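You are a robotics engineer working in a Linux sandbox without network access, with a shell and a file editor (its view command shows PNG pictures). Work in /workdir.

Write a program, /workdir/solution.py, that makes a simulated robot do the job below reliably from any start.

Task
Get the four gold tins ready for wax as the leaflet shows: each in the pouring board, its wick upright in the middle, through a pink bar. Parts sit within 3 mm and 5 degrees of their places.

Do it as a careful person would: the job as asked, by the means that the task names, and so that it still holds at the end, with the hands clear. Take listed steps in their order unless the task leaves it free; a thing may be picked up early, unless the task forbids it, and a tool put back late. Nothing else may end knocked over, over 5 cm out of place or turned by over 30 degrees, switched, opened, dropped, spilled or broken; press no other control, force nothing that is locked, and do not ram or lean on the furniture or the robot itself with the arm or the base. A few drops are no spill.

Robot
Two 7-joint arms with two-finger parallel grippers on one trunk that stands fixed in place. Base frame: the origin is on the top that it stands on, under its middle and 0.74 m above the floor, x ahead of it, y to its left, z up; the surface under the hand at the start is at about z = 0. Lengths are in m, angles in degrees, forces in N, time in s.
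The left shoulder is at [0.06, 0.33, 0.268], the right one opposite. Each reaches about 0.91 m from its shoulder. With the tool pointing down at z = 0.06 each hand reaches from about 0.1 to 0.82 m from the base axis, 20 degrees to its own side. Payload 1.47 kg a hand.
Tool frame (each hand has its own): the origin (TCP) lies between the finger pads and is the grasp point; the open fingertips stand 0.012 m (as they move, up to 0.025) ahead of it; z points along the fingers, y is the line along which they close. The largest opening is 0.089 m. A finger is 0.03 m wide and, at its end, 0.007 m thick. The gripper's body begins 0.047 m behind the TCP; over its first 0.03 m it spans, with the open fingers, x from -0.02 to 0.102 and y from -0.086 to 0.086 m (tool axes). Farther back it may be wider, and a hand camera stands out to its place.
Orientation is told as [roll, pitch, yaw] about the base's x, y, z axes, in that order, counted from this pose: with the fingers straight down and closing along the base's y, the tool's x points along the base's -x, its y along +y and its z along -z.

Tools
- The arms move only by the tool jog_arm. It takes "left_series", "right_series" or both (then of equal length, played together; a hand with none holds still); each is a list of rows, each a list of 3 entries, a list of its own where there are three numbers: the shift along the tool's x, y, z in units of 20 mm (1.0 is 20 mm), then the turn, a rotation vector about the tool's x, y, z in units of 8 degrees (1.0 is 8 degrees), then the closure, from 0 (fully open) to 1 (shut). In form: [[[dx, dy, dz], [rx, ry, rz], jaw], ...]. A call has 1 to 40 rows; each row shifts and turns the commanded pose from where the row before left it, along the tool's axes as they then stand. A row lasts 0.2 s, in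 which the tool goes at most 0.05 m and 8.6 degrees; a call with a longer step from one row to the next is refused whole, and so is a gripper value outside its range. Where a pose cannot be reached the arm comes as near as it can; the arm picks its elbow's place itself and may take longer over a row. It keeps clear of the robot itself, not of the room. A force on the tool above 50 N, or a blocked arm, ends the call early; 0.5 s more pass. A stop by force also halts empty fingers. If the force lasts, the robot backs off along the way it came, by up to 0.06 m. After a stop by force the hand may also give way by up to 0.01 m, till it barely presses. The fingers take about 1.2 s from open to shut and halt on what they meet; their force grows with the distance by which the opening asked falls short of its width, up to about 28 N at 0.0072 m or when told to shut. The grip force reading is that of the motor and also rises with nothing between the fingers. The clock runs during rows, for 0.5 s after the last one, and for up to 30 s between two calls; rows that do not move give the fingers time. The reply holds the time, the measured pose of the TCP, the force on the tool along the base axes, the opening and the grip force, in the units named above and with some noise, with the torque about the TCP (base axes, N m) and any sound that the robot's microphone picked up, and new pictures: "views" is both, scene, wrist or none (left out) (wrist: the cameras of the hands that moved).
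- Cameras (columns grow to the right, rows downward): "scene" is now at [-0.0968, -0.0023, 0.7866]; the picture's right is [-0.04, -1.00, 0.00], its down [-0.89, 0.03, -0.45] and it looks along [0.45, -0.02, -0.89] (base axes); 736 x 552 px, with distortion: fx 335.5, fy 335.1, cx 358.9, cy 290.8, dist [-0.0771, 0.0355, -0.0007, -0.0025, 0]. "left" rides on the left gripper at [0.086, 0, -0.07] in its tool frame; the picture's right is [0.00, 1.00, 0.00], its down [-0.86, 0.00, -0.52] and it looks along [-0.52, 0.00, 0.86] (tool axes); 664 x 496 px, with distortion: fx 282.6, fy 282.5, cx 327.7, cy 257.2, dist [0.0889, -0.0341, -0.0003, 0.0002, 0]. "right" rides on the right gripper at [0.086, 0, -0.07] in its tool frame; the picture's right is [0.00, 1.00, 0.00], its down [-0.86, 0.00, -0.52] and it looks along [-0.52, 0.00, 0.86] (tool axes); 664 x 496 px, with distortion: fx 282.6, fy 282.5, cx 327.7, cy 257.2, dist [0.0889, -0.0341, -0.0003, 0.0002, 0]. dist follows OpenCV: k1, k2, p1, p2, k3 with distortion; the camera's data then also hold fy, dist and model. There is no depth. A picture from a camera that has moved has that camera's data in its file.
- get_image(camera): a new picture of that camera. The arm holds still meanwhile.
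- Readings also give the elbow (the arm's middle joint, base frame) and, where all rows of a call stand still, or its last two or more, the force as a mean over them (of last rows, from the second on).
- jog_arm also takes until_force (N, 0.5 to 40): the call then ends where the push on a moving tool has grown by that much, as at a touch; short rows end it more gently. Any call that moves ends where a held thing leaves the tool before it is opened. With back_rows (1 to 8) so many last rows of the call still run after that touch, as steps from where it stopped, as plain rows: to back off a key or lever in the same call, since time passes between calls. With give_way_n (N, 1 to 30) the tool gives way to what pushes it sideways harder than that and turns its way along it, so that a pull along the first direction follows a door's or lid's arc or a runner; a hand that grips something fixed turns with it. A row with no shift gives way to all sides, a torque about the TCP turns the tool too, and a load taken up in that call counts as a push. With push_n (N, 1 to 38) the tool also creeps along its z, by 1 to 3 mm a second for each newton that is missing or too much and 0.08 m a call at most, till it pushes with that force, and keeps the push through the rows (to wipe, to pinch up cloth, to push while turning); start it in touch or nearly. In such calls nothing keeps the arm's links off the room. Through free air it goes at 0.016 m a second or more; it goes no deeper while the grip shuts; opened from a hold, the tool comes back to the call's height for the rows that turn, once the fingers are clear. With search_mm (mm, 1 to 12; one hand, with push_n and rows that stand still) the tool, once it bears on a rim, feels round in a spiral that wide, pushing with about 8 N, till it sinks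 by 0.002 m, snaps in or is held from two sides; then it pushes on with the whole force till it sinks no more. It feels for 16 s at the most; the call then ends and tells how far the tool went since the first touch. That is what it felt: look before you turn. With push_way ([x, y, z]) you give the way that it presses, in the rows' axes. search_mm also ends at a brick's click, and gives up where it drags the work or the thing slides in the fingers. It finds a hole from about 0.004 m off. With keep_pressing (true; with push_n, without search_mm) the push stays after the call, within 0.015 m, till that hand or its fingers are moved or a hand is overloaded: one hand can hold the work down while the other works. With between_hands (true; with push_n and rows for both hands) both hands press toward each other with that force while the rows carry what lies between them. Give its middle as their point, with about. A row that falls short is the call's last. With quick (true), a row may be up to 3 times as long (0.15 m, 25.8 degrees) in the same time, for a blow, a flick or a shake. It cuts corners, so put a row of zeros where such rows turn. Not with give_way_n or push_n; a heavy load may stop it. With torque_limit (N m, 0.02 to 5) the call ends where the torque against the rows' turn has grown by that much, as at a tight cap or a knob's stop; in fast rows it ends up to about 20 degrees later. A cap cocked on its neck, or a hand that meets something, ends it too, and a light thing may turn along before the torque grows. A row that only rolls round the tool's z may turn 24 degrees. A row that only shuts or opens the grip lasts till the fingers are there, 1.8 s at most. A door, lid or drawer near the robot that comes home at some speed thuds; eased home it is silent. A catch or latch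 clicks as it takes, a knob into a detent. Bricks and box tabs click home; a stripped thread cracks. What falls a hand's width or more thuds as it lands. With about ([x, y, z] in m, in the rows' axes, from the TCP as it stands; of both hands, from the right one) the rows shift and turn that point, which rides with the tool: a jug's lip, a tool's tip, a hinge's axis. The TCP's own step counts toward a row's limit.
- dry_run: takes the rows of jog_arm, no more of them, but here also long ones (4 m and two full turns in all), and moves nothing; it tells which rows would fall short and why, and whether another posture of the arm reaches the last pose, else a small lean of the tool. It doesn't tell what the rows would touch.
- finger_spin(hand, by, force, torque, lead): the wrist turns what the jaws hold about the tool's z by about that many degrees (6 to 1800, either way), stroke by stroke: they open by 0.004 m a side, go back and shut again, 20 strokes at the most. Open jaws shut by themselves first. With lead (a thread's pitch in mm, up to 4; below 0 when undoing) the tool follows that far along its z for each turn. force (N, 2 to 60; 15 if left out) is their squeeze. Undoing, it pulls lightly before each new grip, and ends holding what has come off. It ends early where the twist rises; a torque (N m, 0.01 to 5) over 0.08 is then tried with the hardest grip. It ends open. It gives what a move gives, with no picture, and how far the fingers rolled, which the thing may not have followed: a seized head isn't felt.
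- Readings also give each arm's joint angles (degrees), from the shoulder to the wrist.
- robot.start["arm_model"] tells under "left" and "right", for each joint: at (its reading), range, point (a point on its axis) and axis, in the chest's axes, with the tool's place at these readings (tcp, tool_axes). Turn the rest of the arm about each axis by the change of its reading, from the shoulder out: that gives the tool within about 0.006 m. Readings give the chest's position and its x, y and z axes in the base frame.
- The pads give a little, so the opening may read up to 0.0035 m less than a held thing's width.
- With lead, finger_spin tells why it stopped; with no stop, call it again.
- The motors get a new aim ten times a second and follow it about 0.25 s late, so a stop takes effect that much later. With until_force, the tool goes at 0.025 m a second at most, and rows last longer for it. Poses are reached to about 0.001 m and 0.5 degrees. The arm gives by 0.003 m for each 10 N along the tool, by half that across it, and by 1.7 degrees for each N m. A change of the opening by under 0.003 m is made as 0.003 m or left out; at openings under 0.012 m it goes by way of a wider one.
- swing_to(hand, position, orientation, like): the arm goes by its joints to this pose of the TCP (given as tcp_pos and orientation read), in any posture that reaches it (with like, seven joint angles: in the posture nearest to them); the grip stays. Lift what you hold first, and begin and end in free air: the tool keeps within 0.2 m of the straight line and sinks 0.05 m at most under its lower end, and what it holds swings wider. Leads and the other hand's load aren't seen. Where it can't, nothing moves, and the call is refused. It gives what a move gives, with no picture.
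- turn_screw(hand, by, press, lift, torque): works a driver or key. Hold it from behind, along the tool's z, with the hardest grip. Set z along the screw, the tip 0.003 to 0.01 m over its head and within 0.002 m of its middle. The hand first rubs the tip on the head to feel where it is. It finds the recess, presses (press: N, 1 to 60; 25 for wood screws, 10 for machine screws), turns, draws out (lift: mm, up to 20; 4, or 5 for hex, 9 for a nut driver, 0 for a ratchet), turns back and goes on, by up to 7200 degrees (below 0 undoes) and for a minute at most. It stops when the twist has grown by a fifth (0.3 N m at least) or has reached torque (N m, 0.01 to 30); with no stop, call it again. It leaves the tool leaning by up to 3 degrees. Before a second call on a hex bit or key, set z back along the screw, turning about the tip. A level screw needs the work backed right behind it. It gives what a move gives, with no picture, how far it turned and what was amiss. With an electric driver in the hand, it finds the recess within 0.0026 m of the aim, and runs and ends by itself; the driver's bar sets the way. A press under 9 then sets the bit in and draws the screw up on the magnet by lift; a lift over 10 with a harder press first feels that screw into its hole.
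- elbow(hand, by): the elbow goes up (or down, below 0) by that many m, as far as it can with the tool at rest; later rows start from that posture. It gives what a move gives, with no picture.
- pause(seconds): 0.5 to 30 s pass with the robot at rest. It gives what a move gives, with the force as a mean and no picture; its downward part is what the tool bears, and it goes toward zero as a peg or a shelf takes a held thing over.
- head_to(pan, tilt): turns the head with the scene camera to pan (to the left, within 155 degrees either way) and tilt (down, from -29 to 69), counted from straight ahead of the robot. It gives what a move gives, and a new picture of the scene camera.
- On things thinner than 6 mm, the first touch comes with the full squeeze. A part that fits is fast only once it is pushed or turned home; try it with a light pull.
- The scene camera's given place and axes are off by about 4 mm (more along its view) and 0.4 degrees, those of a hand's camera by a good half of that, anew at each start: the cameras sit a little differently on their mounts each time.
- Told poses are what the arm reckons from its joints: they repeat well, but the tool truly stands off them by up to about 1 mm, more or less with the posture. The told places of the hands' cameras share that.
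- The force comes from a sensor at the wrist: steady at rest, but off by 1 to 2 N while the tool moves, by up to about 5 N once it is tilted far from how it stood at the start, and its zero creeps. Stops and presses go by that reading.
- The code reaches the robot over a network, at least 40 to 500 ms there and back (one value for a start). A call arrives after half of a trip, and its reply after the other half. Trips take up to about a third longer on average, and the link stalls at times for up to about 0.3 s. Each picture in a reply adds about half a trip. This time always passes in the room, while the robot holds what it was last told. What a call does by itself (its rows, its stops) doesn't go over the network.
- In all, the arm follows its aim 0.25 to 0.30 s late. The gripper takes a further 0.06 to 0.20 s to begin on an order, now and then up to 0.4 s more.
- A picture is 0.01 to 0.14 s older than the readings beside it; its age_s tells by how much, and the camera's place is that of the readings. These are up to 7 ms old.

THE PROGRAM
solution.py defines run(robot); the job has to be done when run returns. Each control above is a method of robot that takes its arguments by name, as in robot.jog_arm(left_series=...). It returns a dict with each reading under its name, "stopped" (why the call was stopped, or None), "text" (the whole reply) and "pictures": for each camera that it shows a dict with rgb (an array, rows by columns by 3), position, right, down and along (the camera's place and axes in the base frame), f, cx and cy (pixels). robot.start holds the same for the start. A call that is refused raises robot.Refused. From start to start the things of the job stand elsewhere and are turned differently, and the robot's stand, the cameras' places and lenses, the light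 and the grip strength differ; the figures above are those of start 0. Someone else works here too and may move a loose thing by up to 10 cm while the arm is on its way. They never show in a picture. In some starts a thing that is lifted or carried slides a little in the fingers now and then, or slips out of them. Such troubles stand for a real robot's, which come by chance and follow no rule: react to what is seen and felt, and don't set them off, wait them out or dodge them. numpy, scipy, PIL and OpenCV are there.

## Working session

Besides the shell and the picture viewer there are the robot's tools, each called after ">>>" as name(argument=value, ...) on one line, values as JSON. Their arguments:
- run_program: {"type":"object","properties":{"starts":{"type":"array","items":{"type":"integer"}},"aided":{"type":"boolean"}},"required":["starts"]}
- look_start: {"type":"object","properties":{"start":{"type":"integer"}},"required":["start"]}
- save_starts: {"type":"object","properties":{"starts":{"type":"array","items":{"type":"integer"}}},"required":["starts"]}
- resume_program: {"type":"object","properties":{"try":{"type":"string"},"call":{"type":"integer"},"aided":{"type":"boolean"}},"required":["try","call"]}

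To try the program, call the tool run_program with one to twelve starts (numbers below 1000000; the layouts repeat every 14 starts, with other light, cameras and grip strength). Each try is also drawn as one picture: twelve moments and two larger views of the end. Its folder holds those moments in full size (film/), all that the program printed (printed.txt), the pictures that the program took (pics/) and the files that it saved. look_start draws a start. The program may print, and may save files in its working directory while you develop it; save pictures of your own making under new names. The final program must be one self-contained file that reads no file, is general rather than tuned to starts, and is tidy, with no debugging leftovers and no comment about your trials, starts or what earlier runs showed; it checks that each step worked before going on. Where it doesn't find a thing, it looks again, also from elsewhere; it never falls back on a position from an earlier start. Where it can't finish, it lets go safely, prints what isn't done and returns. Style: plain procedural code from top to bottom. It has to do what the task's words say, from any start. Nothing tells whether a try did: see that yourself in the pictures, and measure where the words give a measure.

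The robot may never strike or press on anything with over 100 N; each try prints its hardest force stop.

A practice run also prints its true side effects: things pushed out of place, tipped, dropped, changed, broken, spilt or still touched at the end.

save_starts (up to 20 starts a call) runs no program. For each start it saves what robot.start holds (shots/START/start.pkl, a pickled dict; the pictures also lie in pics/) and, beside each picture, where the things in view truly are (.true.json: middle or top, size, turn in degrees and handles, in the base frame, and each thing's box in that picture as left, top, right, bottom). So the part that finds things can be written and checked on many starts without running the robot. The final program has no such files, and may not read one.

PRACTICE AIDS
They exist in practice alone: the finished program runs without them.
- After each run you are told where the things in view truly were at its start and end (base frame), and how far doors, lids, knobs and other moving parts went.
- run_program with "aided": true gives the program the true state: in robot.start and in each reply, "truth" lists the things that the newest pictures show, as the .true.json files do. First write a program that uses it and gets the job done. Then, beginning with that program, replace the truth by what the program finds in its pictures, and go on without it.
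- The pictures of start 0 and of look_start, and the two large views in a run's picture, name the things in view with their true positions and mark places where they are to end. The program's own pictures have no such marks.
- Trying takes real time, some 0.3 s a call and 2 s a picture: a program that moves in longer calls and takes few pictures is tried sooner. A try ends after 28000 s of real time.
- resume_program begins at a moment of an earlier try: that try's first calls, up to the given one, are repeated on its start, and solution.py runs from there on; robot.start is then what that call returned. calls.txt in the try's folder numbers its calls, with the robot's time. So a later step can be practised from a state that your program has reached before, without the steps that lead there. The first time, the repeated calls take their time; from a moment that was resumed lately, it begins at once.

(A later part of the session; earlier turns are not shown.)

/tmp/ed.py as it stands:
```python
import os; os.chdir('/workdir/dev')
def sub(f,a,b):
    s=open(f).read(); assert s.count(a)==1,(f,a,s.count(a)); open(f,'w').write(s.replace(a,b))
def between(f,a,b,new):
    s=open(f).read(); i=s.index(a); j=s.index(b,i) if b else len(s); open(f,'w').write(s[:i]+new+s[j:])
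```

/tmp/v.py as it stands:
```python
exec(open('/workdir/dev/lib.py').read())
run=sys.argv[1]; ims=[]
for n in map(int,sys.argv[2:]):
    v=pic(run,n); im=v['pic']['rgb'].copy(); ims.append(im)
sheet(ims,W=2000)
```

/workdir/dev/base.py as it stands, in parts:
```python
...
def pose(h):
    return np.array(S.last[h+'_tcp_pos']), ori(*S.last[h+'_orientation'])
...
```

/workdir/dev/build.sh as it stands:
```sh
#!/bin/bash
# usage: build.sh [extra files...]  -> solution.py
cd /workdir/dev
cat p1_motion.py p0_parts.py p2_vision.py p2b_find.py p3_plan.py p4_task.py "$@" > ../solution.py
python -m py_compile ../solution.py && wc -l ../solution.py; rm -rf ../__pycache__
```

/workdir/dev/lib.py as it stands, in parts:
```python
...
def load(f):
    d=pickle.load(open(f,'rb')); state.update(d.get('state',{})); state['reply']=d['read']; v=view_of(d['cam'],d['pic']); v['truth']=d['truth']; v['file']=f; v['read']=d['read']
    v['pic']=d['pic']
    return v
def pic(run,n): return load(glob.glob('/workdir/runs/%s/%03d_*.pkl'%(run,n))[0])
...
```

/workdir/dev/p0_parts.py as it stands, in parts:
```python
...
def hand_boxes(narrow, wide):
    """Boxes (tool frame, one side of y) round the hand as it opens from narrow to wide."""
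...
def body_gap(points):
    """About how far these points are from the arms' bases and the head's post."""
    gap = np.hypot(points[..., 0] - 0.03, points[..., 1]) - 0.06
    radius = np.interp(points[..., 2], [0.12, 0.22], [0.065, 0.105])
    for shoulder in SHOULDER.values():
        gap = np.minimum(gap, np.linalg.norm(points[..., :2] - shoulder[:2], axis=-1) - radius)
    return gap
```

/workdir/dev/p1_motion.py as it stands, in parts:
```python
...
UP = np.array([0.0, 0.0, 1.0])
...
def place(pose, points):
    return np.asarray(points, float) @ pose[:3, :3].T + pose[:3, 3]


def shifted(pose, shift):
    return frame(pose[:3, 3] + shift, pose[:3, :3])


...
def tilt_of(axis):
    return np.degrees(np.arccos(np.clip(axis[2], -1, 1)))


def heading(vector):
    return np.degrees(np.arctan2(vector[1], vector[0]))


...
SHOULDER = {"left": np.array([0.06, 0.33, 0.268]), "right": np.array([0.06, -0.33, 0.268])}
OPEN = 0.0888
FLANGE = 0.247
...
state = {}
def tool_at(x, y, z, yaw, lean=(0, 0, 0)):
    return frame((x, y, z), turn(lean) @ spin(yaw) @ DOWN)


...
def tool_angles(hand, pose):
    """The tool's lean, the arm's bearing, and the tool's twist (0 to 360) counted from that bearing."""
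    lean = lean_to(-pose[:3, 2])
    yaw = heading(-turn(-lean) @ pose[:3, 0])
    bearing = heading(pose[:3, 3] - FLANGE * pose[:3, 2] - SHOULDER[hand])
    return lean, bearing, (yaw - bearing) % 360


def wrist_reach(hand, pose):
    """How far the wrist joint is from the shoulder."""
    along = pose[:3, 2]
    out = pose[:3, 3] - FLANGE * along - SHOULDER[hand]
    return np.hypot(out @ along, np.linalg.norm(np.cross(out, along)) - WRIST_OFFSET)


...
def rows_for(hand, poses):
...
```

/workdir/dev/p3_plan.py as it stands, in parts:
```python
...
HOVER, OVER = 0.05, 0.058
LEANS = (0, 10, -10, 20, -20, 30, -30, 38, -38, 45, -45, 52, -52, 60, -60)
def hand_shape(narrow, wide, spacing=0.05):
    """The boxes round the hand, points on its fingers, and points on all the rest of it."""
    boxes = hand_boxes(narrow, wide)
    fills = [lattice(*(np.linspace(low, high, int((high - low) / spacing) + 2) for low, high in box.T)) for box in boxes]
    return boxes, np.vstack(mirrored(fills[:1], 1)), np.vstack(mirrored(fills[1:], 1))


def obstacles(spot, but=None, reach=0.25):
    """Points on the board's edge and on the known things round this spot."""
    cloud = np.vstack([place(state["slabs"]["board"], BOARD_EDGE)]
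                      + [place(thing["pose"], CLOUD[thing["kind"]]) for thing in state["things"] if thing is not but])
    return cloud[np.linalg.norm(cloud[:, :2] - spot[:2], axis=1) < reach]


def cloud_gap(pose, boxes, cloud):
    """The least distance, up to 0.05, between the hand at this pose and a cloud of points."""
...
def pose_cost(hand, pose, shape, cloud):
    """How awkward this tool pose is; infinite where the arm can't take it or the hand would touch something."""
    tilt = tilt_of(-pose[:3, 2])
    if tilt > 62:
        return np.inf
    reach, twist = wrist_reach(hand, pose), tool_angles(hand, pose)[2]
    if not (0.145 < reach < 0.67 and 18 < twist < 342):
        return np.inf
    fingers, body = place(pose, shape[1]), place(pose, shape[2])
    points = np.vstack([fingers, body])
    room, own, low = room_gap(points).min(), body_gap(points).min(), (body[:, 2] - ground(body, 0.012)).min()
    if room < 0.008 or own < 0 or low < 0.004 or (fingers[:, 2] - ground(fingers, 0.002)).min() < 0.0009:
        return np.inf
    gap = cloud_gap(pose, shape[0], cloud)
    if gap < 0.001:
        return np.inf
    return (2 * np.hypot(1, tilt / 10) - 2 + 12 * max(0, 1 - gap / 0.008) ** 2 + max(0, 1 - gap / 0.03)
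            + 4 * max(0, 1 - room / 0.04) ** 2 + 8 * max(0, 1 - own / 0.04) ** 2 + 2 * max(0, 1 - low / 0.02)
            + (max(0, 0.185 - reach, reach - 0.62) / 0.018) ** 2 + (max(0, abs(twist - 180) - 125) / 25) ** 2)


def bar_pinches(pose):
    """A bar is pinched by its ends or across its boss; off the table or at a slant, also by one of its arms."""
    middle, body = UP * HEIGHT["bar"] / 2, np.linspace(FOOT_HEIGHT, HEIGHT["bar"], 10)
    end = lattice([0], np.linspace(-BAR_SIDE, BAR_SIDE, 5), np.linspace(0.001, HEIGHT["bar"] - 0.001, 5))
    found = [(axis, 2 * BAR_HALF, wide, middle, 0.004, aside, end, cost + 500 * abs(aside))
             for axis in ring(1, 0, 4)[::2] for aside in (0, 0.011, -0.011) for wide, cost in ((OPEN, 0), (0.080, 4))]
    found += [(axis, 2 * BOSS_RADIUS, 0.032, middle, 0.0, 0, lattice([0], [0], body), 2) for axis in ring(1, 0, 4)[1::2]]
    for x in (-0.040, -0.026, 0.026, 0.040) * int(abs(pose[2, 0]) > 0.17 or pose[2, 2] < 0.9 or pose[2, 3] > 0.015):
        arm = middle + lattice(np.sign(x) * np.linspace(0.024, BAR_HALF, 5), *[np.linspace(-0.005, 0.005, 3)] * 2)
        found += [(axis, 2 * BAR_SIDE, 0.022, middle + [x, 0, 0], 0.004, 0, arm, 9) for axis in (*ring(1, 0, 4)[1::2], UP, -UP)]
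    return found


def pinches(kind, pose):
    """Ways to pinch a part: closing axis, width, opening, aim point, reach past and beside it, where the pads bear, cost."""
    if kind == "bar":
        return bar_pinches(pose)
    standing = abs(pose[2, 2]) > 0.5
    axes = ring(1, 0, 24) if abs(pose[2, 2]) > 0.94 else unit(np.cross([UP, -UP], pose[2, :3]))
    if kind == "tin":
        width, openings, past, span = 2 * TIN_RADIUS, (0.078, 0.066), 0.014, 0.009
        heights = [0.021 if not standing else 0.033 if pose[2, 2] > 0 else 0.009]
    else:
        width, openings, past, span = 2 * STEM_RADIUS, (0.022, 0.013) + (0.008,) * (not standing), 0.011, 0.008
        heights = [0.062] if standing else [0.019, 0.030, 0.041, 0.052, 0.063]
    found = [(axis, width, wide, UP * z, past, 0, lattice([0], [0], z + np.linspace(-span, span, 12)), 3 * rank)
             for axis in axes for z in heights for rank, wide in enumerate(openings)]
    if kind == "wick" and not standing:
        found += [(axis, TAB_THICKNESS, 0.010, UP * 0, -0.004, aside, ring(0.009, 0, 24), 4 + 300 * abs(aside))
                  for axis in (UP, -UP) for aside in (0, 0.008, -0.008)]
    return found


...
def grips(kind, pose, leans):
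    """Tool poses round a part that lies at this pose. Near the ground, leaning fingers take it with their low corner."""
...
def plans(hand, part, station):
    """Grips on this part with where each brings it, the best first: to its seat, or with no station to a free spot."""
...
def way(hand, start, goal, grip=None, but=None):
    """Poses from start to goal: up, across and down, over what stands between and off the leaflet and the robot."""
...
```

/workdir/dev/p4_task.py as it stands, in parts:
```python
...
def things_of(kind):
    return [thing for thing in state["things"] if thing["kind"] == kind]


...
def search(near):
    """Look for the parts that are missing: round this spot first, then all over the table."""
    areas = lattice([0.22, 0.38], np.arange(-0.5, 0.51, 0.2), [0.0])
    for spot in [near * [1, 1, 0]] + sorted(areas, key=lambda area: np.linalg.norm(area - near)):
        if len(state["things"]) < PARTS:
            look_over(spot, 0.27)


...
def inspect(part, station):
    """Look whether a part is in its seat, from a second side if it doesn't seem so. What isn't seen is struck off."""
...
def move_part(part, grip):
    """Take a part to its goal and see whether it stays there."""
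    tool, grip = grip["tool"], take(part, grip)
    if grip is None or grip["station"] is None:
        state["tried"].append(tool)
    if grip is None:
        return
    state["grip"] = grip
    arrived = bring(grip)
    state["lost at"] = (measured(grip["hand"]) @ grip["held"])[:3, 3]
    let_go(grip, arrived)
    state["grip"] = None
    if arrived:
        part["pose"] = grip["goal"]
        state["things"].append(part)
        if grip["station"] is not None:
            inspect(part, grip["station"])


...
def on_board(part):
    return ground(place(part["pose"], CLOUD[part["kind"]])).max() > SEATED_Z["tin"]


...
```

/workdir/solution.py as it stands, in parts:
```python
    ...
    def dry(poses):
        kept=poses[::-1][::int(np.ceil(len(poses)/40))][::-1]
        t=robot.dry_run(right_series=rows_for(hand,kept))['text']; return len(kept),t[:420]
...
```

```bash
cd /workdir/runs/010_start26; grep -nE "MOVE|stop|INJECT|take |bring|SEARCH|inspect b" log.txt | tail -60 | cut -c1-220
```

```text
212: 297 take wick True 0.0029 pic 44
216: 305   stop right stopped in row 13 (right hand): the force on the tool changed by as much as was asked; the commanded pose now  [0.0, -0.1, 4.0] [0.1, 0.0, 0.5]
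217: 305 bring wick True [0.0, -0.1, 1.0] 0.0029
224: 310 MOVE right wick [413.9, -253.0, 42.4] tilt 0 -> 0 cost 1 w 3 lean 0/0
230: 320 take wick True 0.0029 pic 48
234: 330   stop right stopped in row 13 (right hand): the force on the tool changed by as much as was asked; the commanded pose now  [-0.2, -0.8, 4.6] [0.1, 0.2, 0.8]
235: 330 bring wick True [-0.2, -0.8, 1.6] 0.0029
242: 335 MOVE right wick [245.8, -252.8, 42.3] tilt 0 -> 1 cost 3 w 3 lean 10/10
248: 346 take wick True 0.0029 pic 52
252: 356   stop right stopped in row 13 (right hand): the force on the tool changed by as much as was asked; the commanded pose now  [1.2, 1.2, 4.0] [0.2, -0.2, 0.9]
253: 356 bring wick True [1.2, 1.2, 1.0] 0.0029
270: 364 MOVE right bar [350.0, -328.5, 15.8] tilt 3 -> 0 cost 2 w 72 lean 0/3
276: 374 take bar True 0.072 pic 57
277: 379 INJECT bar [382.0, -55.6, 106.5]
278: 383 bring bar False [-0.4, 0.8, 57.3] 0.0644
298: 402 SEARCH 11 -> 12 pics 59 61 bar None at [373.9, -38.5, 61.7] tilt 177.4 err [0.9, -0.5, -0.3] truetilt 180 dyaw 0.1
304: 402 MOVE right bar [373.9, -38.5, 61.7] tilt 177 -> None cost 71 w 72 lean 38/35
310: 419 take bar True 0.0724 pic 63
313: 434   stop right stopped in row 5 (right hand): the force on the tool changed by as much as was asked; the commanded pose now l [0.7, 0.2, 3.1] [0.3, 0.6, 1.3]
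314: 434 bring bar True [0.7, 0.2, 0.1] 0.072
316: 436 MOVE right bar [302.1, -350.2, 15.4] tilt 6 -> 0 cost 4 w 72 lean 10/4
322: 449 take bar True 0.072 pic 66
326: 459   stop right stopped in row 13 (right hand): the force on the tool changed by as much as was asked; the commanded pose now  [0.8, -0.2, 3.6] [0.9, 0.3, 0.4]
327: 459 bring bar True [0.8, -0.2, 0.6] 0.072
333: 464 inspect bar 0 True known at [386.0, -40.6, 55.1] tilt 0.4 err [-0.0, -0.6, -0.9] truetilt 0 dyaw -0.1 pic 68
349: 471 MOVE left bar [166.4, -306.9, 8.0] tilt 2 -> 1 cost 28 w 72 lean 52/54
350: 482   stop left fell short [18.9, -66.4, 71.1] [0.2, -0.3, 0.7]
351: 482 take bar False 0.0887 pic 68
394: 490 MOVE right bar [472.3, -414.7, 7.5] tilt 89 -> None cost 52 w 72 lean 0/1
400: 514 take bar True 0.072 pic 70
401: 517 INJECT bar [364.8, -355.3, 34.9]
402: 520 bring bar False [0.2, -0.0, 19.6] 0.0644
422: 543 SEARCH 11 -> 12 pics 72 74 bar None at [368.6, -379.2, 13.3] tilt 179.5 err [0.6, 0.8, -0.7] truetilt 180 dyaw 0.2
465: 549 MOVE right bar [368.6, -379.2, 13.3] tilt 180 -> None cost 68 w 72 lean 45/30
471: 571 take bar True 0.072 pic 76
474: 578   stop right stopped in row 5 (right hand): the force on the tool changed by as much as was asked; the commanded pose now l [0.0, -0.5, 2.2] [0.2, -0.3, -0.8]
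475: 578 bring bar True [0.0, -0.5, -0.8] 0.072
480: 580 MOVE right bar [340.0, -350.0, 16.5] tilt 105 -> None cost 28 w 72 lean 52/38
486: 593 take bar True 0.0724 pic 79
489: 600 bring bar True [-0.1, -0.3, -3.0] 0.0724
491: 603 MOVE right bar [320.0, -350.0, 19.5] tilt 15 -> 1 cost 4 w 72 lean 10/5
497: 614 take bar True 0.072 pic 82
501: 625   stop right stopped in row 13 (right hand): the force on the tool changed by as much as was asked; the commanded pose now  [-0.8, -0.3, 5.2] [0.3, 0.1, 0.6]
502: 625 bring bar True [-0.8, -0.3, 2.2] 0.072
508: 629 inspect bar 1 True known at [288.6, -43.5, 55.0] tilt 0.2 err [-0.4, -0.5, -1.0] truetilt 0 dyaw 0.4 pic 84
542: 637 MOVE right bar [320.0, -530.0, 13.3] tilt 105 -> None cost 28 w 72 lean 30/60
548: 657 take bar True 0.0728 pic 86
551: 665   stop right stopped in row 5 (right hand): the force on the tool changed by as much as was asked; the commanded pose now l [0.3, -0.1, 0.9] [0.9, 0.8, 0.9]
552: 665 bring bar True [0.3, -0.1, -2.1] 0.0728
584: 673 MOVE right bar [320.0, -530.0, 16.4] tilt 15 -> 2 cost 3 w 72 lean 10/5
587: 684 take bar False 0.0887 pic 88
607: 703 SEARCH 11 -> 12 pics 90 92 bar None at [320.4, -508.8, 7.3] tilt 89.0 err [0.4, 0.2, -1.7] truetilt 90 dyaw 0.1
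639: 708 MOVE right bar [320.4, -508.8, 7.3] tilt 89 -> 2 cost 20 w 72 lean 60/29
645: 726 take bar True 0.072 pic 94
649: 742   stop right stopped in row 13 (right hand): the force on the tool changed by as much as was asked; the commanded pose now  [-0.2, 0.6, 3.7] [-0.6, 0.0, 0.8]
650: 742 bring bar True [-0.2, 0.6, 0.7] 0.072
656: 747 inspect bar 2 True known at [388.3, -135.8, 55.9] tilt 0.1 err [0.3, 0.2, -0.1] truetilt 0 dyaw 0.1 pic 96
697: 788 SEARCH 11 -> 12 pics 98 100 bar None at [166.2, -307.4, 8.2] tilt 2.0 err [0.2, -0.4, 0.2] truetilt 0 dyaw 0.5
743: 826 SEARCH 11 -> 12 pics 102 104 bar None at [166.0, -307.3, 8.1] tilt 2.0 err [-0.0, -0.3, 0.1] truetilt 0 dyaw 0.4
790: 863 SEARCH 11 -> 12 pics 106 108 bar None at [165.8, -307.3, 7.3] tilt 1.7 err [-0.2, -0.3, -0.7] truetilt 0 dyaw 0.3
```

```bash
cd /workdir/dev; cat > e4.py <<'E'


import pickle
def run(robot):
    d=pickle.load(open('/workdir/runs/010_start26/068_right_inspect.pkl','rb'))
    state.update(d['state']); state.update(robot=robot,reply=robot.start)
    hand='right'; rng=np.random.default_rng(0); out=[]
    state['things']=[]
    shape=hand_shape(0.03,0.03)
    while len(out)<400:
        r=rng.uniform(0.08,0.2); b=np.radians(rng.uniform(-70,70))
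        lean=rng.uniform(0,50); la=rng.uniform(0,2*np.pi)
        tool=tool_at(0.06+r*np.cos(b),-0.33+r*np.sin(b),rng.uniform(0.02,0.07),rng.uniform(0,360),np.radians(lean)*np.array([np.cos(la),np.sin(la),0]))
        if not 0.11<wrist_reach(hand,tool)<0.21: continue
        if body_gap(place(tool,np.vstack(shape[1:]))).min()<-0.02: continue
        if not 10<tool_angles(hand,tool)[2]<350: continue
        w=way(hand,state['aim'][hand],shifted(tool,UP*HOVER))+[tool]
        kept=w[::-1][::int(np.ceil(len(w)/40))][::-1]
        try: t=robot.dry_run(right_series=rows_for(hand,kept))['text']
        except robot.Refused as e: continue
        out.append((tool,len(kept),t))
    pickle.dump(out,open('dry.pkl','wb'))
    print(sum('fall short' in t for _,_,t in out))
E
./build.sh e4.py
```

```text
1458 ../solution.py
```

>>> resume_program(try="010_start26", call=287, aided=true)

```text
start 26: the program ran to its end; ended at 558 s after 400 calls; force stops 0; side effects: none; picture: runs/012_start26/film.png
truly, at the start (base frame, m): pouring board middle [0.339, -0.09, 0.011], turned -88.0 degrees; gold tin middle [0.282, 0.396, 0.027], turned -86.0 degrees; waxed wick middle [0.246, -0.253, 0.043], turned -90.0 degrees; wick bar middle [0.166, -0.307, 0.008], turned 141.0 degrees; gold tin middle [0.374, 0.402, 0.027], turned -86.0 degrees; waxed wick middle [0.302, -0.253, 0.043], turned -90.0 degrees; wick bar middle [0.302, -0.35, 0.014], turned -90.0 degrees; gold tin middle [0.288, 0.308, 0.027], turned -86.0 degrees; waxed wick middle [0.358, -0.253, 0.043], turned -90.0 degrees; wick bar middle [0.35, -0.328, 0.014], turned -84.0 degrees; gold tin middle [0.402, 0.263, 0.026], turned -77.0 degrees; waxed wick middle [0.414, -0.253, 0.043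], turned -90.0 degrees; wick bar middle [0.472, -0.414, 0.009], turned -147.0 degrees; wick leaflet middle [0.603, -0.025, 0.133], turned -91.0 degrees; wick board middle [0.33, -0.315, 0.003], turned -90.0 degrees; kraft card bundle middle [0.65, -0.41, 0.017], turned -88.0 degrees
truly, at the end (base frame, m): pouring board middle [0.339, -0.09, 0.011], turned -88.0 degrees; gold tin middle [0.386, -0.039, 0.033], turned -159.0 degrees; waxed wick middle [0.29, -0.043, 0.053], turned -59.0 degrees; wick bar middle [0.166, -0.307, 0.008], turned 141.0 degrees; gold tin middle [0.29, -0.043, 0.033], turned -162.0 degrees; waxed wick middle [0.293, -0.139, 0.053], turned -74.0 degrees; wick bar middle [0.386, -0.04, 0.056], turned -88.0 degrees; gold tin middle [0.292, -0.139, 0.033], turned -142.0 degrees; waxed wick middle [0.389, -0.136, 0.053], turned -1.0 degrees; wick bar middle [0.323, -0.525, 0.009], turned 149.0 degrees; gold tin middle [0.389, -0.136, 0.033], turned -117.0 degrees; waxed wick middle [0.386, -0.04, 0.053], turned -63.0 degrees; wick bar middle [0.472, -0.414, 0.009], turned -147.0 degrees; wick leaflet middle [0.603, -0.025, 0.133], turned -91.0 degrees; wick board middle [0.33, -0.315, 0.003], turned -90.0 degrees; tin board middle [0.331, 0.355, 0.003], turned -86.0 degrees
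110
```

```bash
cd /workdir/dev; cat > /tmp/dry.py <<'E'
exec(open('/workdir/dev/lib.py').read())
import re,collections
out=pickle.load(open('/workdir/runs/012_start26/dry.pkl','rb'))
hand='right'; shape=hand_shape(0.03,0.03); R=[]
why=collections.Counter()
for tool,n,t in out:
    bad='fall short' in t
    m=re.search(r'\(row \d+: ([^;]*);',t); w=m.group(1) if m else ''
    why[w]+=1
    along=tool[:3,2]; fl=tool[:3,3]-FLANGE*along-SHOULDER[hand]
    R.append((bad,'body' in w,wrist_reach(hand,tool),np.hypot(*fl[:2]),fl[2],tilt_of(-along),body_gap(place(tool,np.vstack(shape[1:]))).min(),tool_angles(hand,tool)[2],np.hypot(*(tool[:2,3]-SHOULDER[hand][:2])),tool[2,3]))
print(why)
R=np.array(R,float)
names='bad body reach flr flz tilt own twist r z'.split()
for k in (2,3,6,7):
    e=np.percentile(R[:,k],np.linspace(0,100,11))
    print(names[k],' '.join('%.3f:%.0f/%.0f'%(e[i],100*R[(R[:,k]>=e[i])&(R[:,k]<=e[i+1]),0].mean(),100*R[(R[:,k]>=e[i])&(R[:,k]<=e[i+1]),1].mean()) for i in range(10)))
ok=(R[:,7]>25)&(R[:,7]<335)
print('bad, sorted by own:'); 
B=R[ok&(R[:,0]>0)]; B=B[np.argsort(-B[:,6])]
np.set_printoptions(precision=3); print(names); print(B[:40])
E
python /tmp/dry.py
```

```text
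Counter({'': 290, "the arm would meet the robot's body": 108, 'joint 4, 7 at its end (1 is at the shoulder)': 2})
reach 0.110:38/32 0.117:18/18 0.123:28/28 0.132:28/28 0.141:15/15 0.154:28/28 0.163:40/40 0.171:35/35 0.184:28/28 0.199:20/20
flr 0.177:50/45 0.187:18/18 0.193:28/28 0.200:20/20 0.211:20/20 0.221:38/38 0.229:35/35 0.237:28/28 0.247:32/32 0.259:8/8
own -0.020:88/88 -0.011:65/65 -0.002:70/68 0.005:32/30 0.014:10/10 0.019:8/8 0.027:2/2 0.034:0/0 0.040:0/0 0.053:0/0
twist 10.063:28/22 44.238:28/28 77.422:32/32 116.593:32/32 149.178:20/20 182.053:15/15 210.585:32/32 242.401:18/18 273.275:38/38 303.288:32/32
bad, sorted by own:
['bad', 'body', 'reach', 'flr', 'flz', 'tilt', 'own', 'twist', 'r', 'z']
[[  1.      1.      0.11    0.185   0.01    1.446   0.027 102.506   0.181   0.032]
 [  1.      1.      0.195   0.258  -0.011  30.831   0.023 294.396   0.132   0.044]
 [  1.      1.      0.113   0.187  -0.001   8.829   0.021  81.481   0.152   0.023]
 [  1.      1.      0.154   0.216   0.005  32.325   0.02  183.135   0.116   0.064]
 [  1.      1.      0.156   0.224  -0.033  33.553   0.016 125.968   0.144   0.029]
 [  1.      1.      0.162   0.227   0.005  26.391   0.016 219.733   0.123   0.052]
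 [  1.      1.      0.189   0.247  -0.001  36.012   0.014 207.578   0.116   0.068]
 [  1.      1.      0.181   0.245  -0.016  32.982   0.014  84.865   0.131   0.045]
 [  1.      1.      0.17    0.229  -0.021  42.362   0.013 182.215   0.112   0.064]
 [  1.      0.      0.11    0.184   0.026   3.682   0.013  27.768   0.2     0.048]
 [  1.      1.      0.17    0.236  -0.025  31.455   0.009 317.251   0.12    0.032]
 [  1.      1.      0.187   0.249  -0.011  32.919   0.009 239.14    0.116   0.05 ]
 [  1.      1.      0.187   0.245  -0.039  47.765   0.009  48.385   0.133   0.063]
 [  1.      1.      0.184   0.247  -0.02   31.972   0.009 258.893   0.119   0.038]
 [  1.      1.      0.167   0.232  -0.026  35.167   0.008 247.847   0.128   0.04 ]
 [  1.      1.      0.153   0.217   0.007  30.973   0.007  29.627   0.134   0.063]
 [  1.      1.      0.123   0.193  -0.008  27.222   0.007 269.083   0.137   0.04 ]
 [  1.      1.      0.15    0.213   0.021  26.207   0.007 121.709   0.136   0.067]
 [  1.      1.      0.111   0.185  -0.015  26.414   0.005  41.15    0.164   0.032]
 [  1.      1.      0.166   0.23   -0.029  39.633   0.004 291.236   0.132   0.049]
 [  1.      1.      0.139   0.202  -0.05   46.221   0.003 164.004   0.143   0.047]
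 [  1.      1.      0.179   0.241  -0.019  34.763   0.003 229.228   0.117   0.046]
 [  1.      1.      0.166   0.23   -0.023  38.089   0.003 281.525   0.128   0.051]
 [  1.      1.      0.17    0.228   0.003  34.786   0.003 241.101   0.107   0.069]
 [  1.      1.      0.199   0.255  -0.066  45.078   0.003  95.563   0.11    0.028]
 [  1.      1.      0.21    0.265  -0.056  45.758   0.002 232.799   0.108   0.04 ]
 [  1.      1.      0.112   0.181   0.023  11.226   0.002 293.042   0.141   0.048]
 [  1.      1.      0.142   0.197  -0.07   49.35    0.002 228.628   0.112   0.037]
 [  1.      1.      0.126   0.195   0.001  19.802   0.002 222.154   0.118   0.037]
 [  1.      1.      0.146   0.209   0.007  25.739   0.001  42.177   0.104   0.052]
 [  1.      1.      0.125   0.193  -0.024  38.777   0.001 223.165   0.144   0.051]
 [  1.      1.      0.133   0.201  -0.022  26.265   0.001 165.763   0.098   0.024]
 [  1.      1.      0.187   0.248  -0.03   35.871   0.001 129.898   0.103   0.037]
 [  1.      1.      0.177   0.239  -0.051  38.777   0.001  98.941   0.12    0.024]
 [  1.      1.      0.173   0.231  -0.056  46.913   0.    168.472   0.122   0.044]
 [  1.      1.      0.122   0.193  -0.017  28.758  -0.    211.309   0.129   0.034]
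 [  1.      1.      0.138   0.207  -0.019  23.36   -0.    240.738   0.111   0.023]
 [  1.      1.      0.198   0.256  -0.04   40.093  -0.    270.133   0.101   0.039]
 [  1.      1.      0.16    0.222   0.009  27.507  -0.     88.564   0.117   0.058]
 [  1.      1.      0.162   0.226  -0.035  33.436  -0.    186.687   0.097   0.027]]
```

```bash
cd /workdir/dev; cat >> /tmp/dry.py <<'E'
from scipy.optimize import minimize
P=[]
for wdt in (0.03,OPEN):
    shape=hand_shape(wdt,wdt,0.025); pts=np.vstack(shape[1:])
    D=[];Z=[]
    for tool,n,t in out:
        p=np.vstack([place(tool,pts),place(shifted(tool,UP*HOVER),pts)]); D.append(np.linalg.norm(p[:,:2]-SHOULDER[hand][:2],axis=1)); Z.append(p[:,2])
    D=np.array(D);Z=np.array(Z); y=R[:,1]
    zs=[0,0.06,0.12,0.17,0.22,0.27,0.33]
    def gap(r): return (D-np.interp(Z,zs,r)).min(1)
    def loss(r):
        g=gap(r); return np.logaddexp(0,np.where(y>0,g,-g)/0.002).sum()+200*np.sum(np.diff(r)**2)
    best=min((minimize(loss,np.array([.08,.08,.08,.09,.11,.11,.11])+np.random.randn(7)*0.01,method='Powell') for _ in range(4)),key=lambda r:r.fun)
    g=gap(best.x); print(wdt,best.x,'loss %.1f'%best.fun,'errors',((g<0)!=(y>0)).sum(),'worst bad',np.sort(g[y>0])[-5:],'worst good',np.sort(g[y==0])[:5])
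E
python /tmp/dry.py | tail -2; python - <<'E'
import pickle
out=pickle.load(open('/workdir/runs/012_start26/dry.pkl','rb'))
import collections
print(out[0][2]); print(out[1][2]); print(out[2][2])
E
```

```text
0.03 [0.071 0.083 0.066 0.04  0.059 0.079 0.109] loss 131.6 errors 36 worst bad [0.008 0.009 0.016 0.025 0.025] worst good [-0.02  -0.019 -0.015 -0.007 -0.006]
0.0888 [0.052 0.081 0.046 0.056 0.081 0.093 0.089] loss 72.7 errors 22 worst bad [0.007 0.008 0.015 0.022 0.023] worst good [-0.007 -0.006 -0.003 -0.003 -0.003]
every row is in reach
every row is in reach
every row is in reach
```

```bash
cd /workdir/dev; python - <<'E'
exec(open('/tmp/ed.py').read())
between('p0_parts.py','XXXX','YYYY','') if 0 else None
sub('p3_plan.py','''    """A bar is pinched by its ends or across its boss; off the table or at a slant, also by one of its arms."""''','''    """A bar is pinched by its ends, across its boss or by one of its arms."""''')
sub('p3_plan.py','''    for x in (-0.040, -0.026, 0.026, 0.040) * int(abs(pose[2, 0]) > 0.17 or pose[2, 2] < 0.9 or pose[2, 3] > 0.015):''','''    for x in (-0.040, -0.026, 0.026, 0.040):''')
sub('p3_plan.py','def bar_pinches(pose):','def bar_pinches():')
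sub('p3_plan.py','return bar_pinches(pose)','return bar_pinches()')
sub('p3_plan.py','0.145 < reach < 0.67','0.12 < reach < 0.67')
sub('p4_task.py','''    if arrived:
        part["pose"] = grip["goal"]
        state["things"].append(part)
        if grip["station"] is not None:
            inspect(part, grip["station"])
''','''    if arrived and grip["station"] is not None:
        part["pose"] = grip["goal"]
        state["things"].append(part)
        inspect(part, grip["station"])
''')
E
cat > e4.py <<'E'


import pickle
def run(robot):
    d=pickle.load(open('/workdir/runs/010_start26/068_right_inspect.pkl','rb'))
    state.update(d['state']); state.update(robot=robot,reply=robot.start)
    part=min(things_of('bar'),key=lambda t:t['pose'][0,3]); hand='right'
    def dry(poses):
        kept=poses[::-1][::int(np.ceil(len(poses)/40))][::-1]
        t=robot.dry_run(right_series=rows_for(hand,kept))['text']; return len(kept),t[:150].replace('right hand would ','').replace("the arm would meet the robot's ","")
    for st in (1,None):
      for g in plans(hand,part,st)[:8]:
        hover=shifted(g['tool'],UP*HOVER); w=way(hand,state['aim'][hand],hover)
        print(st,'w',g['width'],g['wide'],'lean',g['lean'],'cost %.1f'%g['cost'],'reach %.3f'%(wrist_reach(hand,g['tool'])),np.round(tool_angles(hand,g['tool'])[1:]),np.round(g['held'][:3,3]*1000))
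        for j in (0,1-g['wide']/OPEN):
            state['jaw'][hand]=j; print('   ',dry(w+[g['tool']]))
E
./build.sh e4.py
```

```text
1450 ../solution.py
```

>>> resume_program(try="010_start26", call=287, aided=true)

```text
start 26: the program ran to its end; ended at 467 s after 14 calls; force stops 0; side effects: none; picture: runs/013_start26/film.png
truly, at the start (base frame, m): pouring board middle [0.339, -0.09, 0.011], turned -88.0 degrees; gold tin middle [0.282, 0.396, 0.027], turned -86.0 degrees; waxed wick middle [0.246, -0.253, 0.043], turned -90.0 degrees; wick bar middle [0.166, -0.307, 0.008], turned 141.0 degrees; gold tin middle [0.374, 0.402, 0.027], turned -86.0 degrees; waxed wick middle [0.302, -0.253, 0.043], turned -90.0 degrees; wick bar middle [0.302, -0.35, 0.014], turned -90.0 degrees; gold tin middle [0.288, 0.308, 0.027], turned -86.0 degrees; waxed wick middle [0.358, -0.253, 0.043], turned -90.0 degrees; wick bar middle [0.35, -0.328, 0.014], turned -84.0 degrees; gold tin middle [0.402, 0.263, 0.026], turned -77.0 degrees; waxed wick middle [0.414, -0.253, 0.043], turned -90.0 degrees; wick bar middle [0.472, -0.414, 0.009], turned -147.0 degrees; wick leaflet middle [0.603, -0.025, 0.133], turned -91.0 degrees; wick board middle [0.33, -0.315, 0.003], turned -90.0 degrees; kraft card bundle middle [0.65, -0.41, 0.017], turned -88.0 degrees
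truly, at the end (base frame, m): pouring board middle [0.339, -0.09, 0.011], turned -88.0 degrees; gold tin middle [0.386, -0.039, 0.033], turned -159.0 degrees; waxed wick middle [0.29, -0.043, 0.053], turned -59.0 degrees; wick bar middle [0.166, -0.307, 0.008], turned 141.0 degrees; gold tin middle [0.29, -0.043, 0.033], turned -162.0 degrees; waxed wick middle [0.293, -0.139, 0.053], turned -74.0 degrees; wick bar middle [0.386, -0.04, 0.056], turned -88.0 degrees; gold tin middle [0.292, -0.139, 0.033], turned -142.0 degrees; waxed wick middle [0.389, -0.136, 0.053], turned -1.0 degrees; wick bar middle [0.323, -0.525, 0.009], turned 149.0 degrees; gold tin middle [0.389, -0.136, 0.033], turned -117.0 degrees; waxed wick middle [0.386, -0.04, 0.053], turned -63.0 degrees; wick bar middle [0.472, -0.414, 0.009], turned -147.0 degrees; wick leaflet middle [0.603, -0.025, 0.133], turned -91.0 degrees; wick board middle [0.33, -0.315, 0.003], turned -90.0 degrees; tin board middle [0.331, 0.355, 0.003], turned -86.0 degrees
1 w 0.017 0.032 lean -30 cost 30.0 reach 0.151 [-18. 160.] [ 5.  0. 33.]
    (15, 'fall short: row 12, 14, 15 (row 12: body; short by 0.004 m and 0.0 degrees; no clear posture reaches t')
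    (15, 'fall short: row 12, 14, 15 (row 12: body; short by 0.004 m and 0.0 degrees; no clear posture reaches t')
None w 0.017 0.032 lean -30 cost 19.7 reach 0.151 [-18. 160.] [ 5.  0. 33.]
    (15, 'fall short: row 12, 14, 15 (row 12: body; short by 0.004 m and 0.0 degrees; no clear posture reaches t')
    (15, 'fall short: row 12, 14, 15 (row 12: body; short by 0.004 m and 0.0 degrees; no clear posture reaches t')
None w 0.014 0.022 lean -30 cost 20.4 reach 0.174 [-20. 162.] [-16.   0.  45.]
    (14, 'every row is in reach')
    (14, 'every row is in reach')
None w 0.014 0.022 lean -30 cost 20.9 reach 0.169 [-20. 162.] [-11.   0.  42.]
    (15, 'every row is in reach')
    (15, 'every row is in reach')
None w 0.014 0.022 lean -20 cost 27.3 reach 0.129 [-17. 158.] [-21.   0.  40.]
    (15, 'every row is in reach')
    (15, 'every row is in reach')
None w 0.014 0.022 lean -20 cost 29.3 reach 0.126 [-16. 158.] [-17.   0.  39.]
    (15, 'every row is in reach')
    (15, 'every row is in reach')
None w 0.014 0.022 lean 30 cost 30.0 reach 0.169 [-20. 342.] [11. -0. 42.]
    (27, 'every row is in reach')
    (27, 'every row is in reach')
```

```bash
cd /workdir/runs/010_start21; grep -nE "MOVE|INJECT|SEARCH" log.txt | tail -8 | cut -c1-200; ls *.pkl | tail -22 | tr '\n' ' '
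```

```text
344: 467 MOVE right bar [308.1, -400.2, 13.6] tilt 4 -> 0 cost 3 w 72 lean 1/4
351: 483 INJECT bar [312.1, -138.0, 106.9]
372: 506 SEARCH 11 -> 12 pics 75 77 bar None at [292.7, -138.1, 29.4] tilt 177.0 err [0.7, -0.1, -0.6] truetilt 180 dyaw -0.2
382: 506 MOVE right bar [251.7, -400.1, 12.7] tilt 2 -> 0 cost 6 w 72 lean 10/12
407: 535 MOVE right bar [414.5, -419.3, 8.5] tilt 5 -> 2 cost 4 w 72 lean 4/3
448: 578 SEARCH 11 -> 12 pics 87 89 bar None at [292.3, -138.0, 29.7] tilt 176.9 err [0.3, 0.0, -0.3] truetilt 180 dyaw -0.3
472: 596 SEARCH 11 -> 12 pics 91 93 bar None at [292.4, -138.0, 29.5] tilt 177.8 err [0.4, 0.0, -0.5] truetilt 180 dyaw -0.3
496: 614 SEARCH 11 -> 12 pics 95 97 bar None at [292.3, -138.2, 29.2] tilt 176.9 err [0.3, -0.2, -0.8] truetilt 180 dyaw -0.3
076_right_<genexpr>.pkl 077_right_<genexpr>.pkl 078_right_take.pkl 079_right_take.pkl 080_right_aim_again.pkl 081_right_inspect.pkl 082_right_take.pkl 083_right_take.pkl 084_right_aim_again.pkl 085_right_inspect.pkl 086_right_review.pkl 087_right_<genexpr>.pkl 088_right_<genexpr>.pkl 089_right_<genexpr>.pkl 090_right_review.pkl 091_right_<genexpr>.pkl 092_right_<genexpr>.pkl 093_right_<genexpr>.pkl 094_right_review.pkl 095_right_<genexpr>.pkl 096_right_<genexpr>.pkl 097_right_<genexpr>.pkl 
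```

```bash
cd /workdir/dev; python /tmp/v.py 010_start21 75 76 77; cat > /tmp/c21.py <<'E'
exec(open('/workdir/dev/lib.py').read())
v=pic('010_start21',78)
for t in state['things']: print(t['kind'],t['station'],np.round(t['pose'][:3,3]*1000),round(heading(t['pose'][:3,0])))
part=[t for t in things_of('bar') if on_board(t)][0]
print(state['slabs']['board'][:3,3], np.linalg.inv(state['slabs']['board'])@part['pose'])
cloud=obstacles(part['pose'][:3,3],part)
G=grips('bar',part['pose'],LEANS); print(len(G))
for g in G: g['gap']=cloud_gap(g['tool'],hand_boxes(g['width'],g['wide']),cloud)
for g in sorted(G,key=lambda g:-g['gap'])[:10]: print(g['width'],g['wide'],g['lean'],'%.4f'%g['gap'],pose_cost('right',g['tool'],hand_shape(g['width'],g['wide']),cloud))
print(len(plans('right',part,None)))
E
python /tmp/c21.py
```

```text
bar None [ 414. -420.    1.] 33
bar None [ 252. -400.    5.] 90
tin 2 [ 347. -130.   12.] -26
tin 1 [223. -72.  12.] -11
tin 3 [ 255. -163.   12.] -70
tin 0 [315. -40.  13.] -101
wick 3 [ 254. -163.   16.] 4
wick 0 [315. -40.  16.] 34
wick 2 [ 347. -129.   16.] 35
wick 1 [223. -71.  16.] 50
bar 3 [ 254. -163.   48.] -71
bar None [ 292. -138.   37.] 141
[ 0.28 -0.1  -0.  ] [[ 0.    1.    0.   -0.05]
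 [-1.    0.   -0.01 -0.05]
 [-0.01 -0.    1.    0.05]
 [ 0.    0.    0.    1.  ]]
316
0.072 0.0888 45 0.0077 inf
0.072 0.08 45 0.0077 inf
0.072 0.0888 0 0.0077 1.058060959071637
0.072 0.08 0 0.0077 1.058060959071637
0.072 0.0888 0 0.0077 2.8484384573683066
0.072 0.08 0 0.0077 2.8484384573683066
0.072 0.0888 20 0.0077 inf
0.072 0.08 20 0.0077 inf
0.072 0.0888 38 0.0077 inf
0.072 0.08 38 0.0077 inf
20
```

View /tmp/a.png

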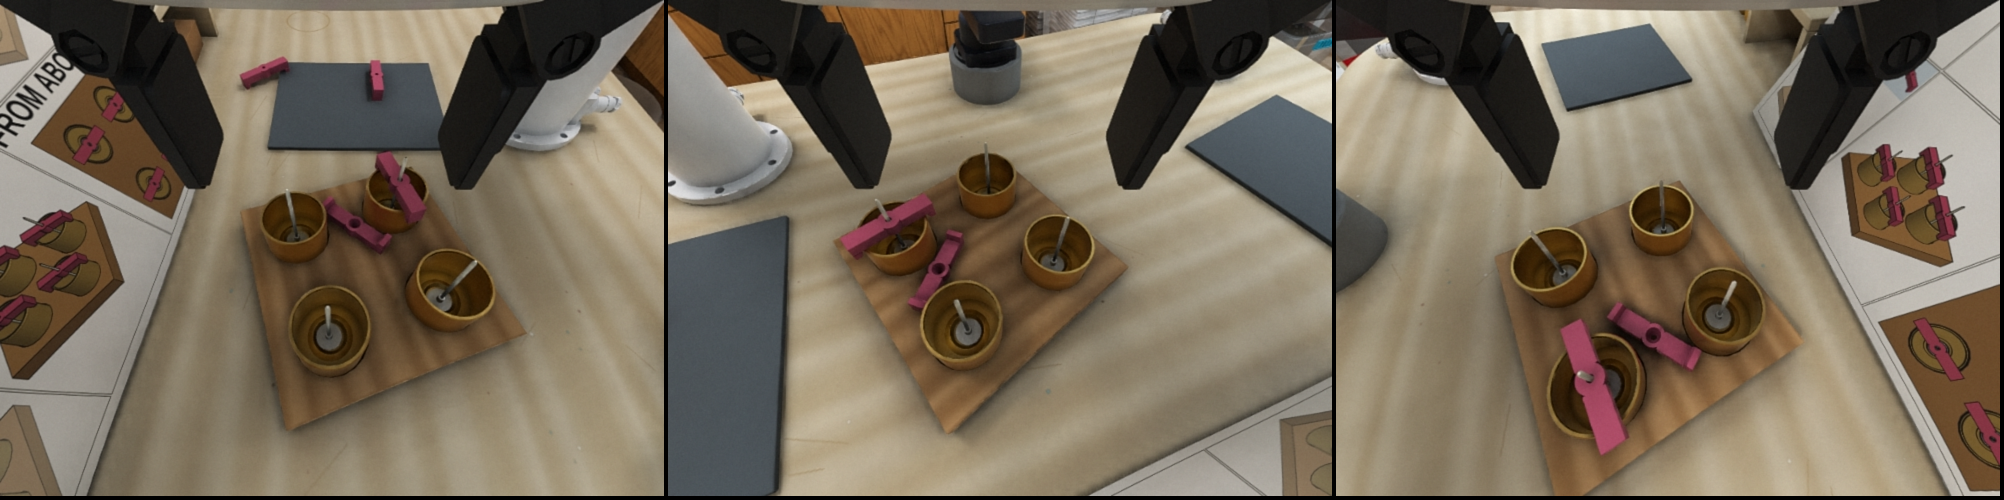

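```bash
cd /workdir/dev; sed -i "s/if on_board(t)\]/if on_board(t) and t['station'] is None]/" /tmp/c21.py; python /tmp/c21.py | tail -16
```

```text
[ 0.28 -0.1  -0.  ] [[-0.52  0.85  0.05 -0.  ]
 [ 0.85  0.52  0.03 -0.04]
 [-0.    0.05 -1.    0.04]
 [ 0.    0.    0.    1.  ]]
354
0.072 0.0888 0 0.0000 inf
0.072 0.0888 10 0.0000 inf
0.072 0.0888 -10 0.0000 inf
0.072 0.0888 20 0.0000 inf
0.072 0.0888 20 0.0000 inf
0.072 0.0888 -20 0.0000 inf
0.072 0.0888 -20 0.0000 inf
0.072 0.0888 30 0.0000 inf
0.072 0.0888 30 0.0000 inf
0.072 0.0888 -30 0.0000 inf
0
```

```bash
cat /tmp/mc.py
```

```text
exec(open('/workdir/dev/lib.py').read())
import copy
kind=sys.argv[1]; N=int(sys.argv[2]); rng=np.random.default_rng(int(sys.argv[3]) if len(sys.argv)>3 else 0)
use=lambda h:None; reachable=lambda *a:True
def layout(s):
    T={}
    for f in glob.glob('/workdir/shots/%d/**/*.true.json'%s,recursive=True):
        j=json.load(open(f))
        for t in (j['things'] if isinstance(j,dict) else j): T[t['name'],tuple(t['centre'])]=t
    T=list(T.values()); g=lambda n:[t for t in T if t['name']==n]
    lt=g('wick leaflet')[0]; state['leaflet']=frame([*lt['centre'][:2],0],spin(lt['yaw']+90))@frame([-.0965,0,0])
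    b=g('pouring board')[0]; state['slabs']={'board':frame([*b['centre'][:2],0],spin(wrapped(b['yaw'],90)))}
    for t in g('wick board'): state['slabs']['wick mat']=frame([*t['centre'][:2],0],spin(t['yaw']+90))
    for t in g('tin board'): state['slabs']['tin mat']=frame([*t['centre'][:2],0],spin(t['yaw']+90))
    state['things']=[dict(kind=NAMES[t['name']],pose=tpose(t),station=None) for t in T if NAMES.get(t['name']) in KINDS]
    state['aim']=dict(PARK); state['hand']='right'; state['tried']=[]
def lie(kind,axes,spot):
    p=resting(kind,axes,spot*[1,1,0]); return p
DENSE={'wick':np.vstack([ring(.01,0,16),lattice([0],[0],np.linspace(0,.073,30))]),'bar':lattice(np.linspace(-.036,.036,19),[-.007,.007],[0,.0155]),'tin':CLOUD['tin']}
def free(kind,pose,part):
    pts=place(pose,DENSE[kind]); m=.0015*(kind=='wick')
    if (pts[:,2]<ground(pts,m)-.0065).any() or room_gap(pts).min()<.001 or body_gap(pts).min()<0: return False
    for t in state['things']:
        if t is part: continue
        if t['kind']=='tin':
            if (np.linalg.norm((pts-t['pose'][:3,3])[:,:2],axis=1)<.0295).any(): return False
        elif cdist(pts,place(t['pose'],DENSE[t['kind']])).min()<.004: return False
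    return True
def settle(kind,goal):
    if kind=='wick' and goal[2,2]<.5: return resting(kind,spin(heading(goal[:3,2]))@turn([0,np.radians(96.7),0]),np.r_[middle_of(kind,goal)[:2],ground(goal[:3,3])])
    up=max((s*e for e in np.eye(3) for s in (1,-1)),key=lambda u:(goal[:3,:3]@u)[2]) if kind=='bar' or abs(goal[2,2])>.5 else unit(goal[2,:3]*[1,1,0])
    return resting(kind,turn(-lean_to(goal[:3,:3]@up))@goal[:3,:3],np.r_[middle_of(kind,goal)[:2],ground(goal[:3,3])])
res=[];t0=time.time()
for i in range(N):
    s=int(rng.integers(14)); layout(s); n=int(rng.integers(4))
    for k in KINDS[:KINDS.index(kind)+1]:
        state['things']=[t for t in state['things'] if t['kind']!=k]+([] if k!=kind else sorted(things_of(k),key=lambda t:distance(t['pose'],state['slabs']['board']))[n+1:])
        for st in ([0,1,2,3] if k!='tin' else [2,3,0,1])[:4 if k!=kind else n]: state['things'].append(dict(kind=k,pose=seat(k,st),station=st))
    part=dict(kind=kind,station=None); b=state['slabs']['board'][:3,3]
    while 1:
        spot=b+[rng.uniform(-.14,.13),rng.uniform(-.24,.1)*(1 if kind!='tin' else -1),0]; spot[2]=ground(spot); yaw=rng.uniform(0,360)
        axes=spin(yaw)@(turn([0,np.radians(96.7),0]) if kind=='wick' else turn([np.radians(rng.choice([0,90,180,-90] if kind=='bar' else [90,90,180])),0,0]))
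        pose=resting(kind,axes,spot)
        if free(kind,pose,part) and np.ptp(ground(place(pose,DENSE[kind])))<.01: break
    if kind=='wick':
        tip=place(pose,UP*.073); sg=rng.choice([-1,1])
        for _ in range(int(rng.uniform(0,120))):
            q=nudged(pose,tip,np.r_[0,0,0,0,0,sg*1.5])
            if not free(kind,q,part) or ground(q[:3,3])!=spot[2]: break
            pose=q
    part['pose']=pose; state['things'].append(part); out=[]; keep=[t for t in things_of(kind) if t['station'] is None and t is not part]
    on_b=on_board; on_board=lambda p:on_b(p)
    desc='%2d n%d %s yaw %4.0f tilt %3.0f'%(s,n,(place(np.linalg.inv(state['slabs']['board']),middle_of(kind,pose))*1000).round(),heading(pose[:3,2 if kind!='bar' else 0]),tilt_of(pose[:3,2]))
    on_board=on_b
    for step in range(10):
        m=next_move(kind) if empty_stations(kind) else None
        if m is None: break
        p,gr=m
        if p is part: out.append('%s%s:%.0f/%.0f(%.0f,%.0f w%.0f)'%(gr['hand'][0].upper(),gr['station'],gr['cost'],gr['put cost'],tilt_of(-gr['tool'][:3,2]),tilt_of(-put_pose(gr)[:3,2]),gr['width']*1000))
        if gr['station'] is None: state['tried'].append(gr['tool']); p['pose']=settle(kind,gr['goal'])
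        else: p['pose']=gr['goal']; p['station']=gr['station']
        if part['station'] is not None: break
    ok=part['station'] is not None; res.append((ok,len(out)))
    if not ok or len(out)>3: print('OK  ' if ok else 'FAIL',i,desc,' '.join(out),flush=True)
print(kind,'ok',sum(r[0] for r in res),'of',N,'steps',np.bincount([r[1] for r in res if r[0]]),'%.0fs'%(time.time()-t0))
```

```bash
cd /workdir/dev; sed -e "s/spot=b+\[rng.uniform(-.14,.13),rng.uniform(-.24,.1)\*(1 if kind!='tin' else -1),0\]/spot=b+[rng.uniform(-.08,.08),rng.uniform(-.08,.08),0]/" /tmp/mc.py > /tmp/mc2.py; (timeout 500 python /tmp/mc2.py bar 40 > /tmp/m1.txt &  timeout 500 python /tmp/mc2.py wick 30 > /tmp/m2.txt; wait); cat /tmp/m1.txt /tmp/m2.txt
```

```text
FAIL 0 11 n2 [ 14. -27.  31.] yaw -146 tilt  90 
OK   4  4 n0 [ 1. 39. 30.] yaw   64 tilt 180 RNone:94/80(0,0 w72) RNone:78/61(60,15 w72) RNone:24/12(45,30 w72) R2:3/1(0,0 w72)
FAIL 6 10 n3 [83.  8. 31.] yaw   62 tilt  90 
OK   10  2 n0 [ 3. -6. 30.] yaw  103 tilt 180 RNone:86/80(0,0 w17) RNone:72/59(45,30 w72) RNone:23/11(45,30 w72) R2:3/1(0,0 w72)
FAIL 14 11 n1 [18. 17. 31.] yaw  123 tilt  90 
FAIL 22  0 n0 [ -8. -41.  31.] yaw  -63 tilt  90 
FAIL 34  2 n1 [ 8. -9. 31.] yaw   20 tilt  90 
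OK   35 13 n1 [ 8. -3. 30.] yaw  -10 tilt 180 RNone:89/81(10,10 w17) RNone:76/69(20,55 w72) RNone:22/11(45,30 w72) R3:3/2(0,0 w72)
FAIL 38  3 n0 [-13.  77.  31.] yaw   -6 tilt  90 
FAIL 39  0 n2 [43.  1. 30.] yaw  -39 tilt 180 
bar ok 33 of 40 steps [ 0  5 16  9  3] 64s
FAIL 7  7 n1 [-29. -23.  28.] yaw  148 tilt  97 
FAIL 13  5 n2 [-26.  26.  28.] yaw -130 tilt  97 
FAIL 24  4 n3 [-34. -19.  28.] yaw   -5 tilt  97 
FAIL 25  0 n1 [-23.  67.  28.] yaw  138 tilt  97 
wick ok 26 of 30 steps [ 0  0  8 18] 133s
```

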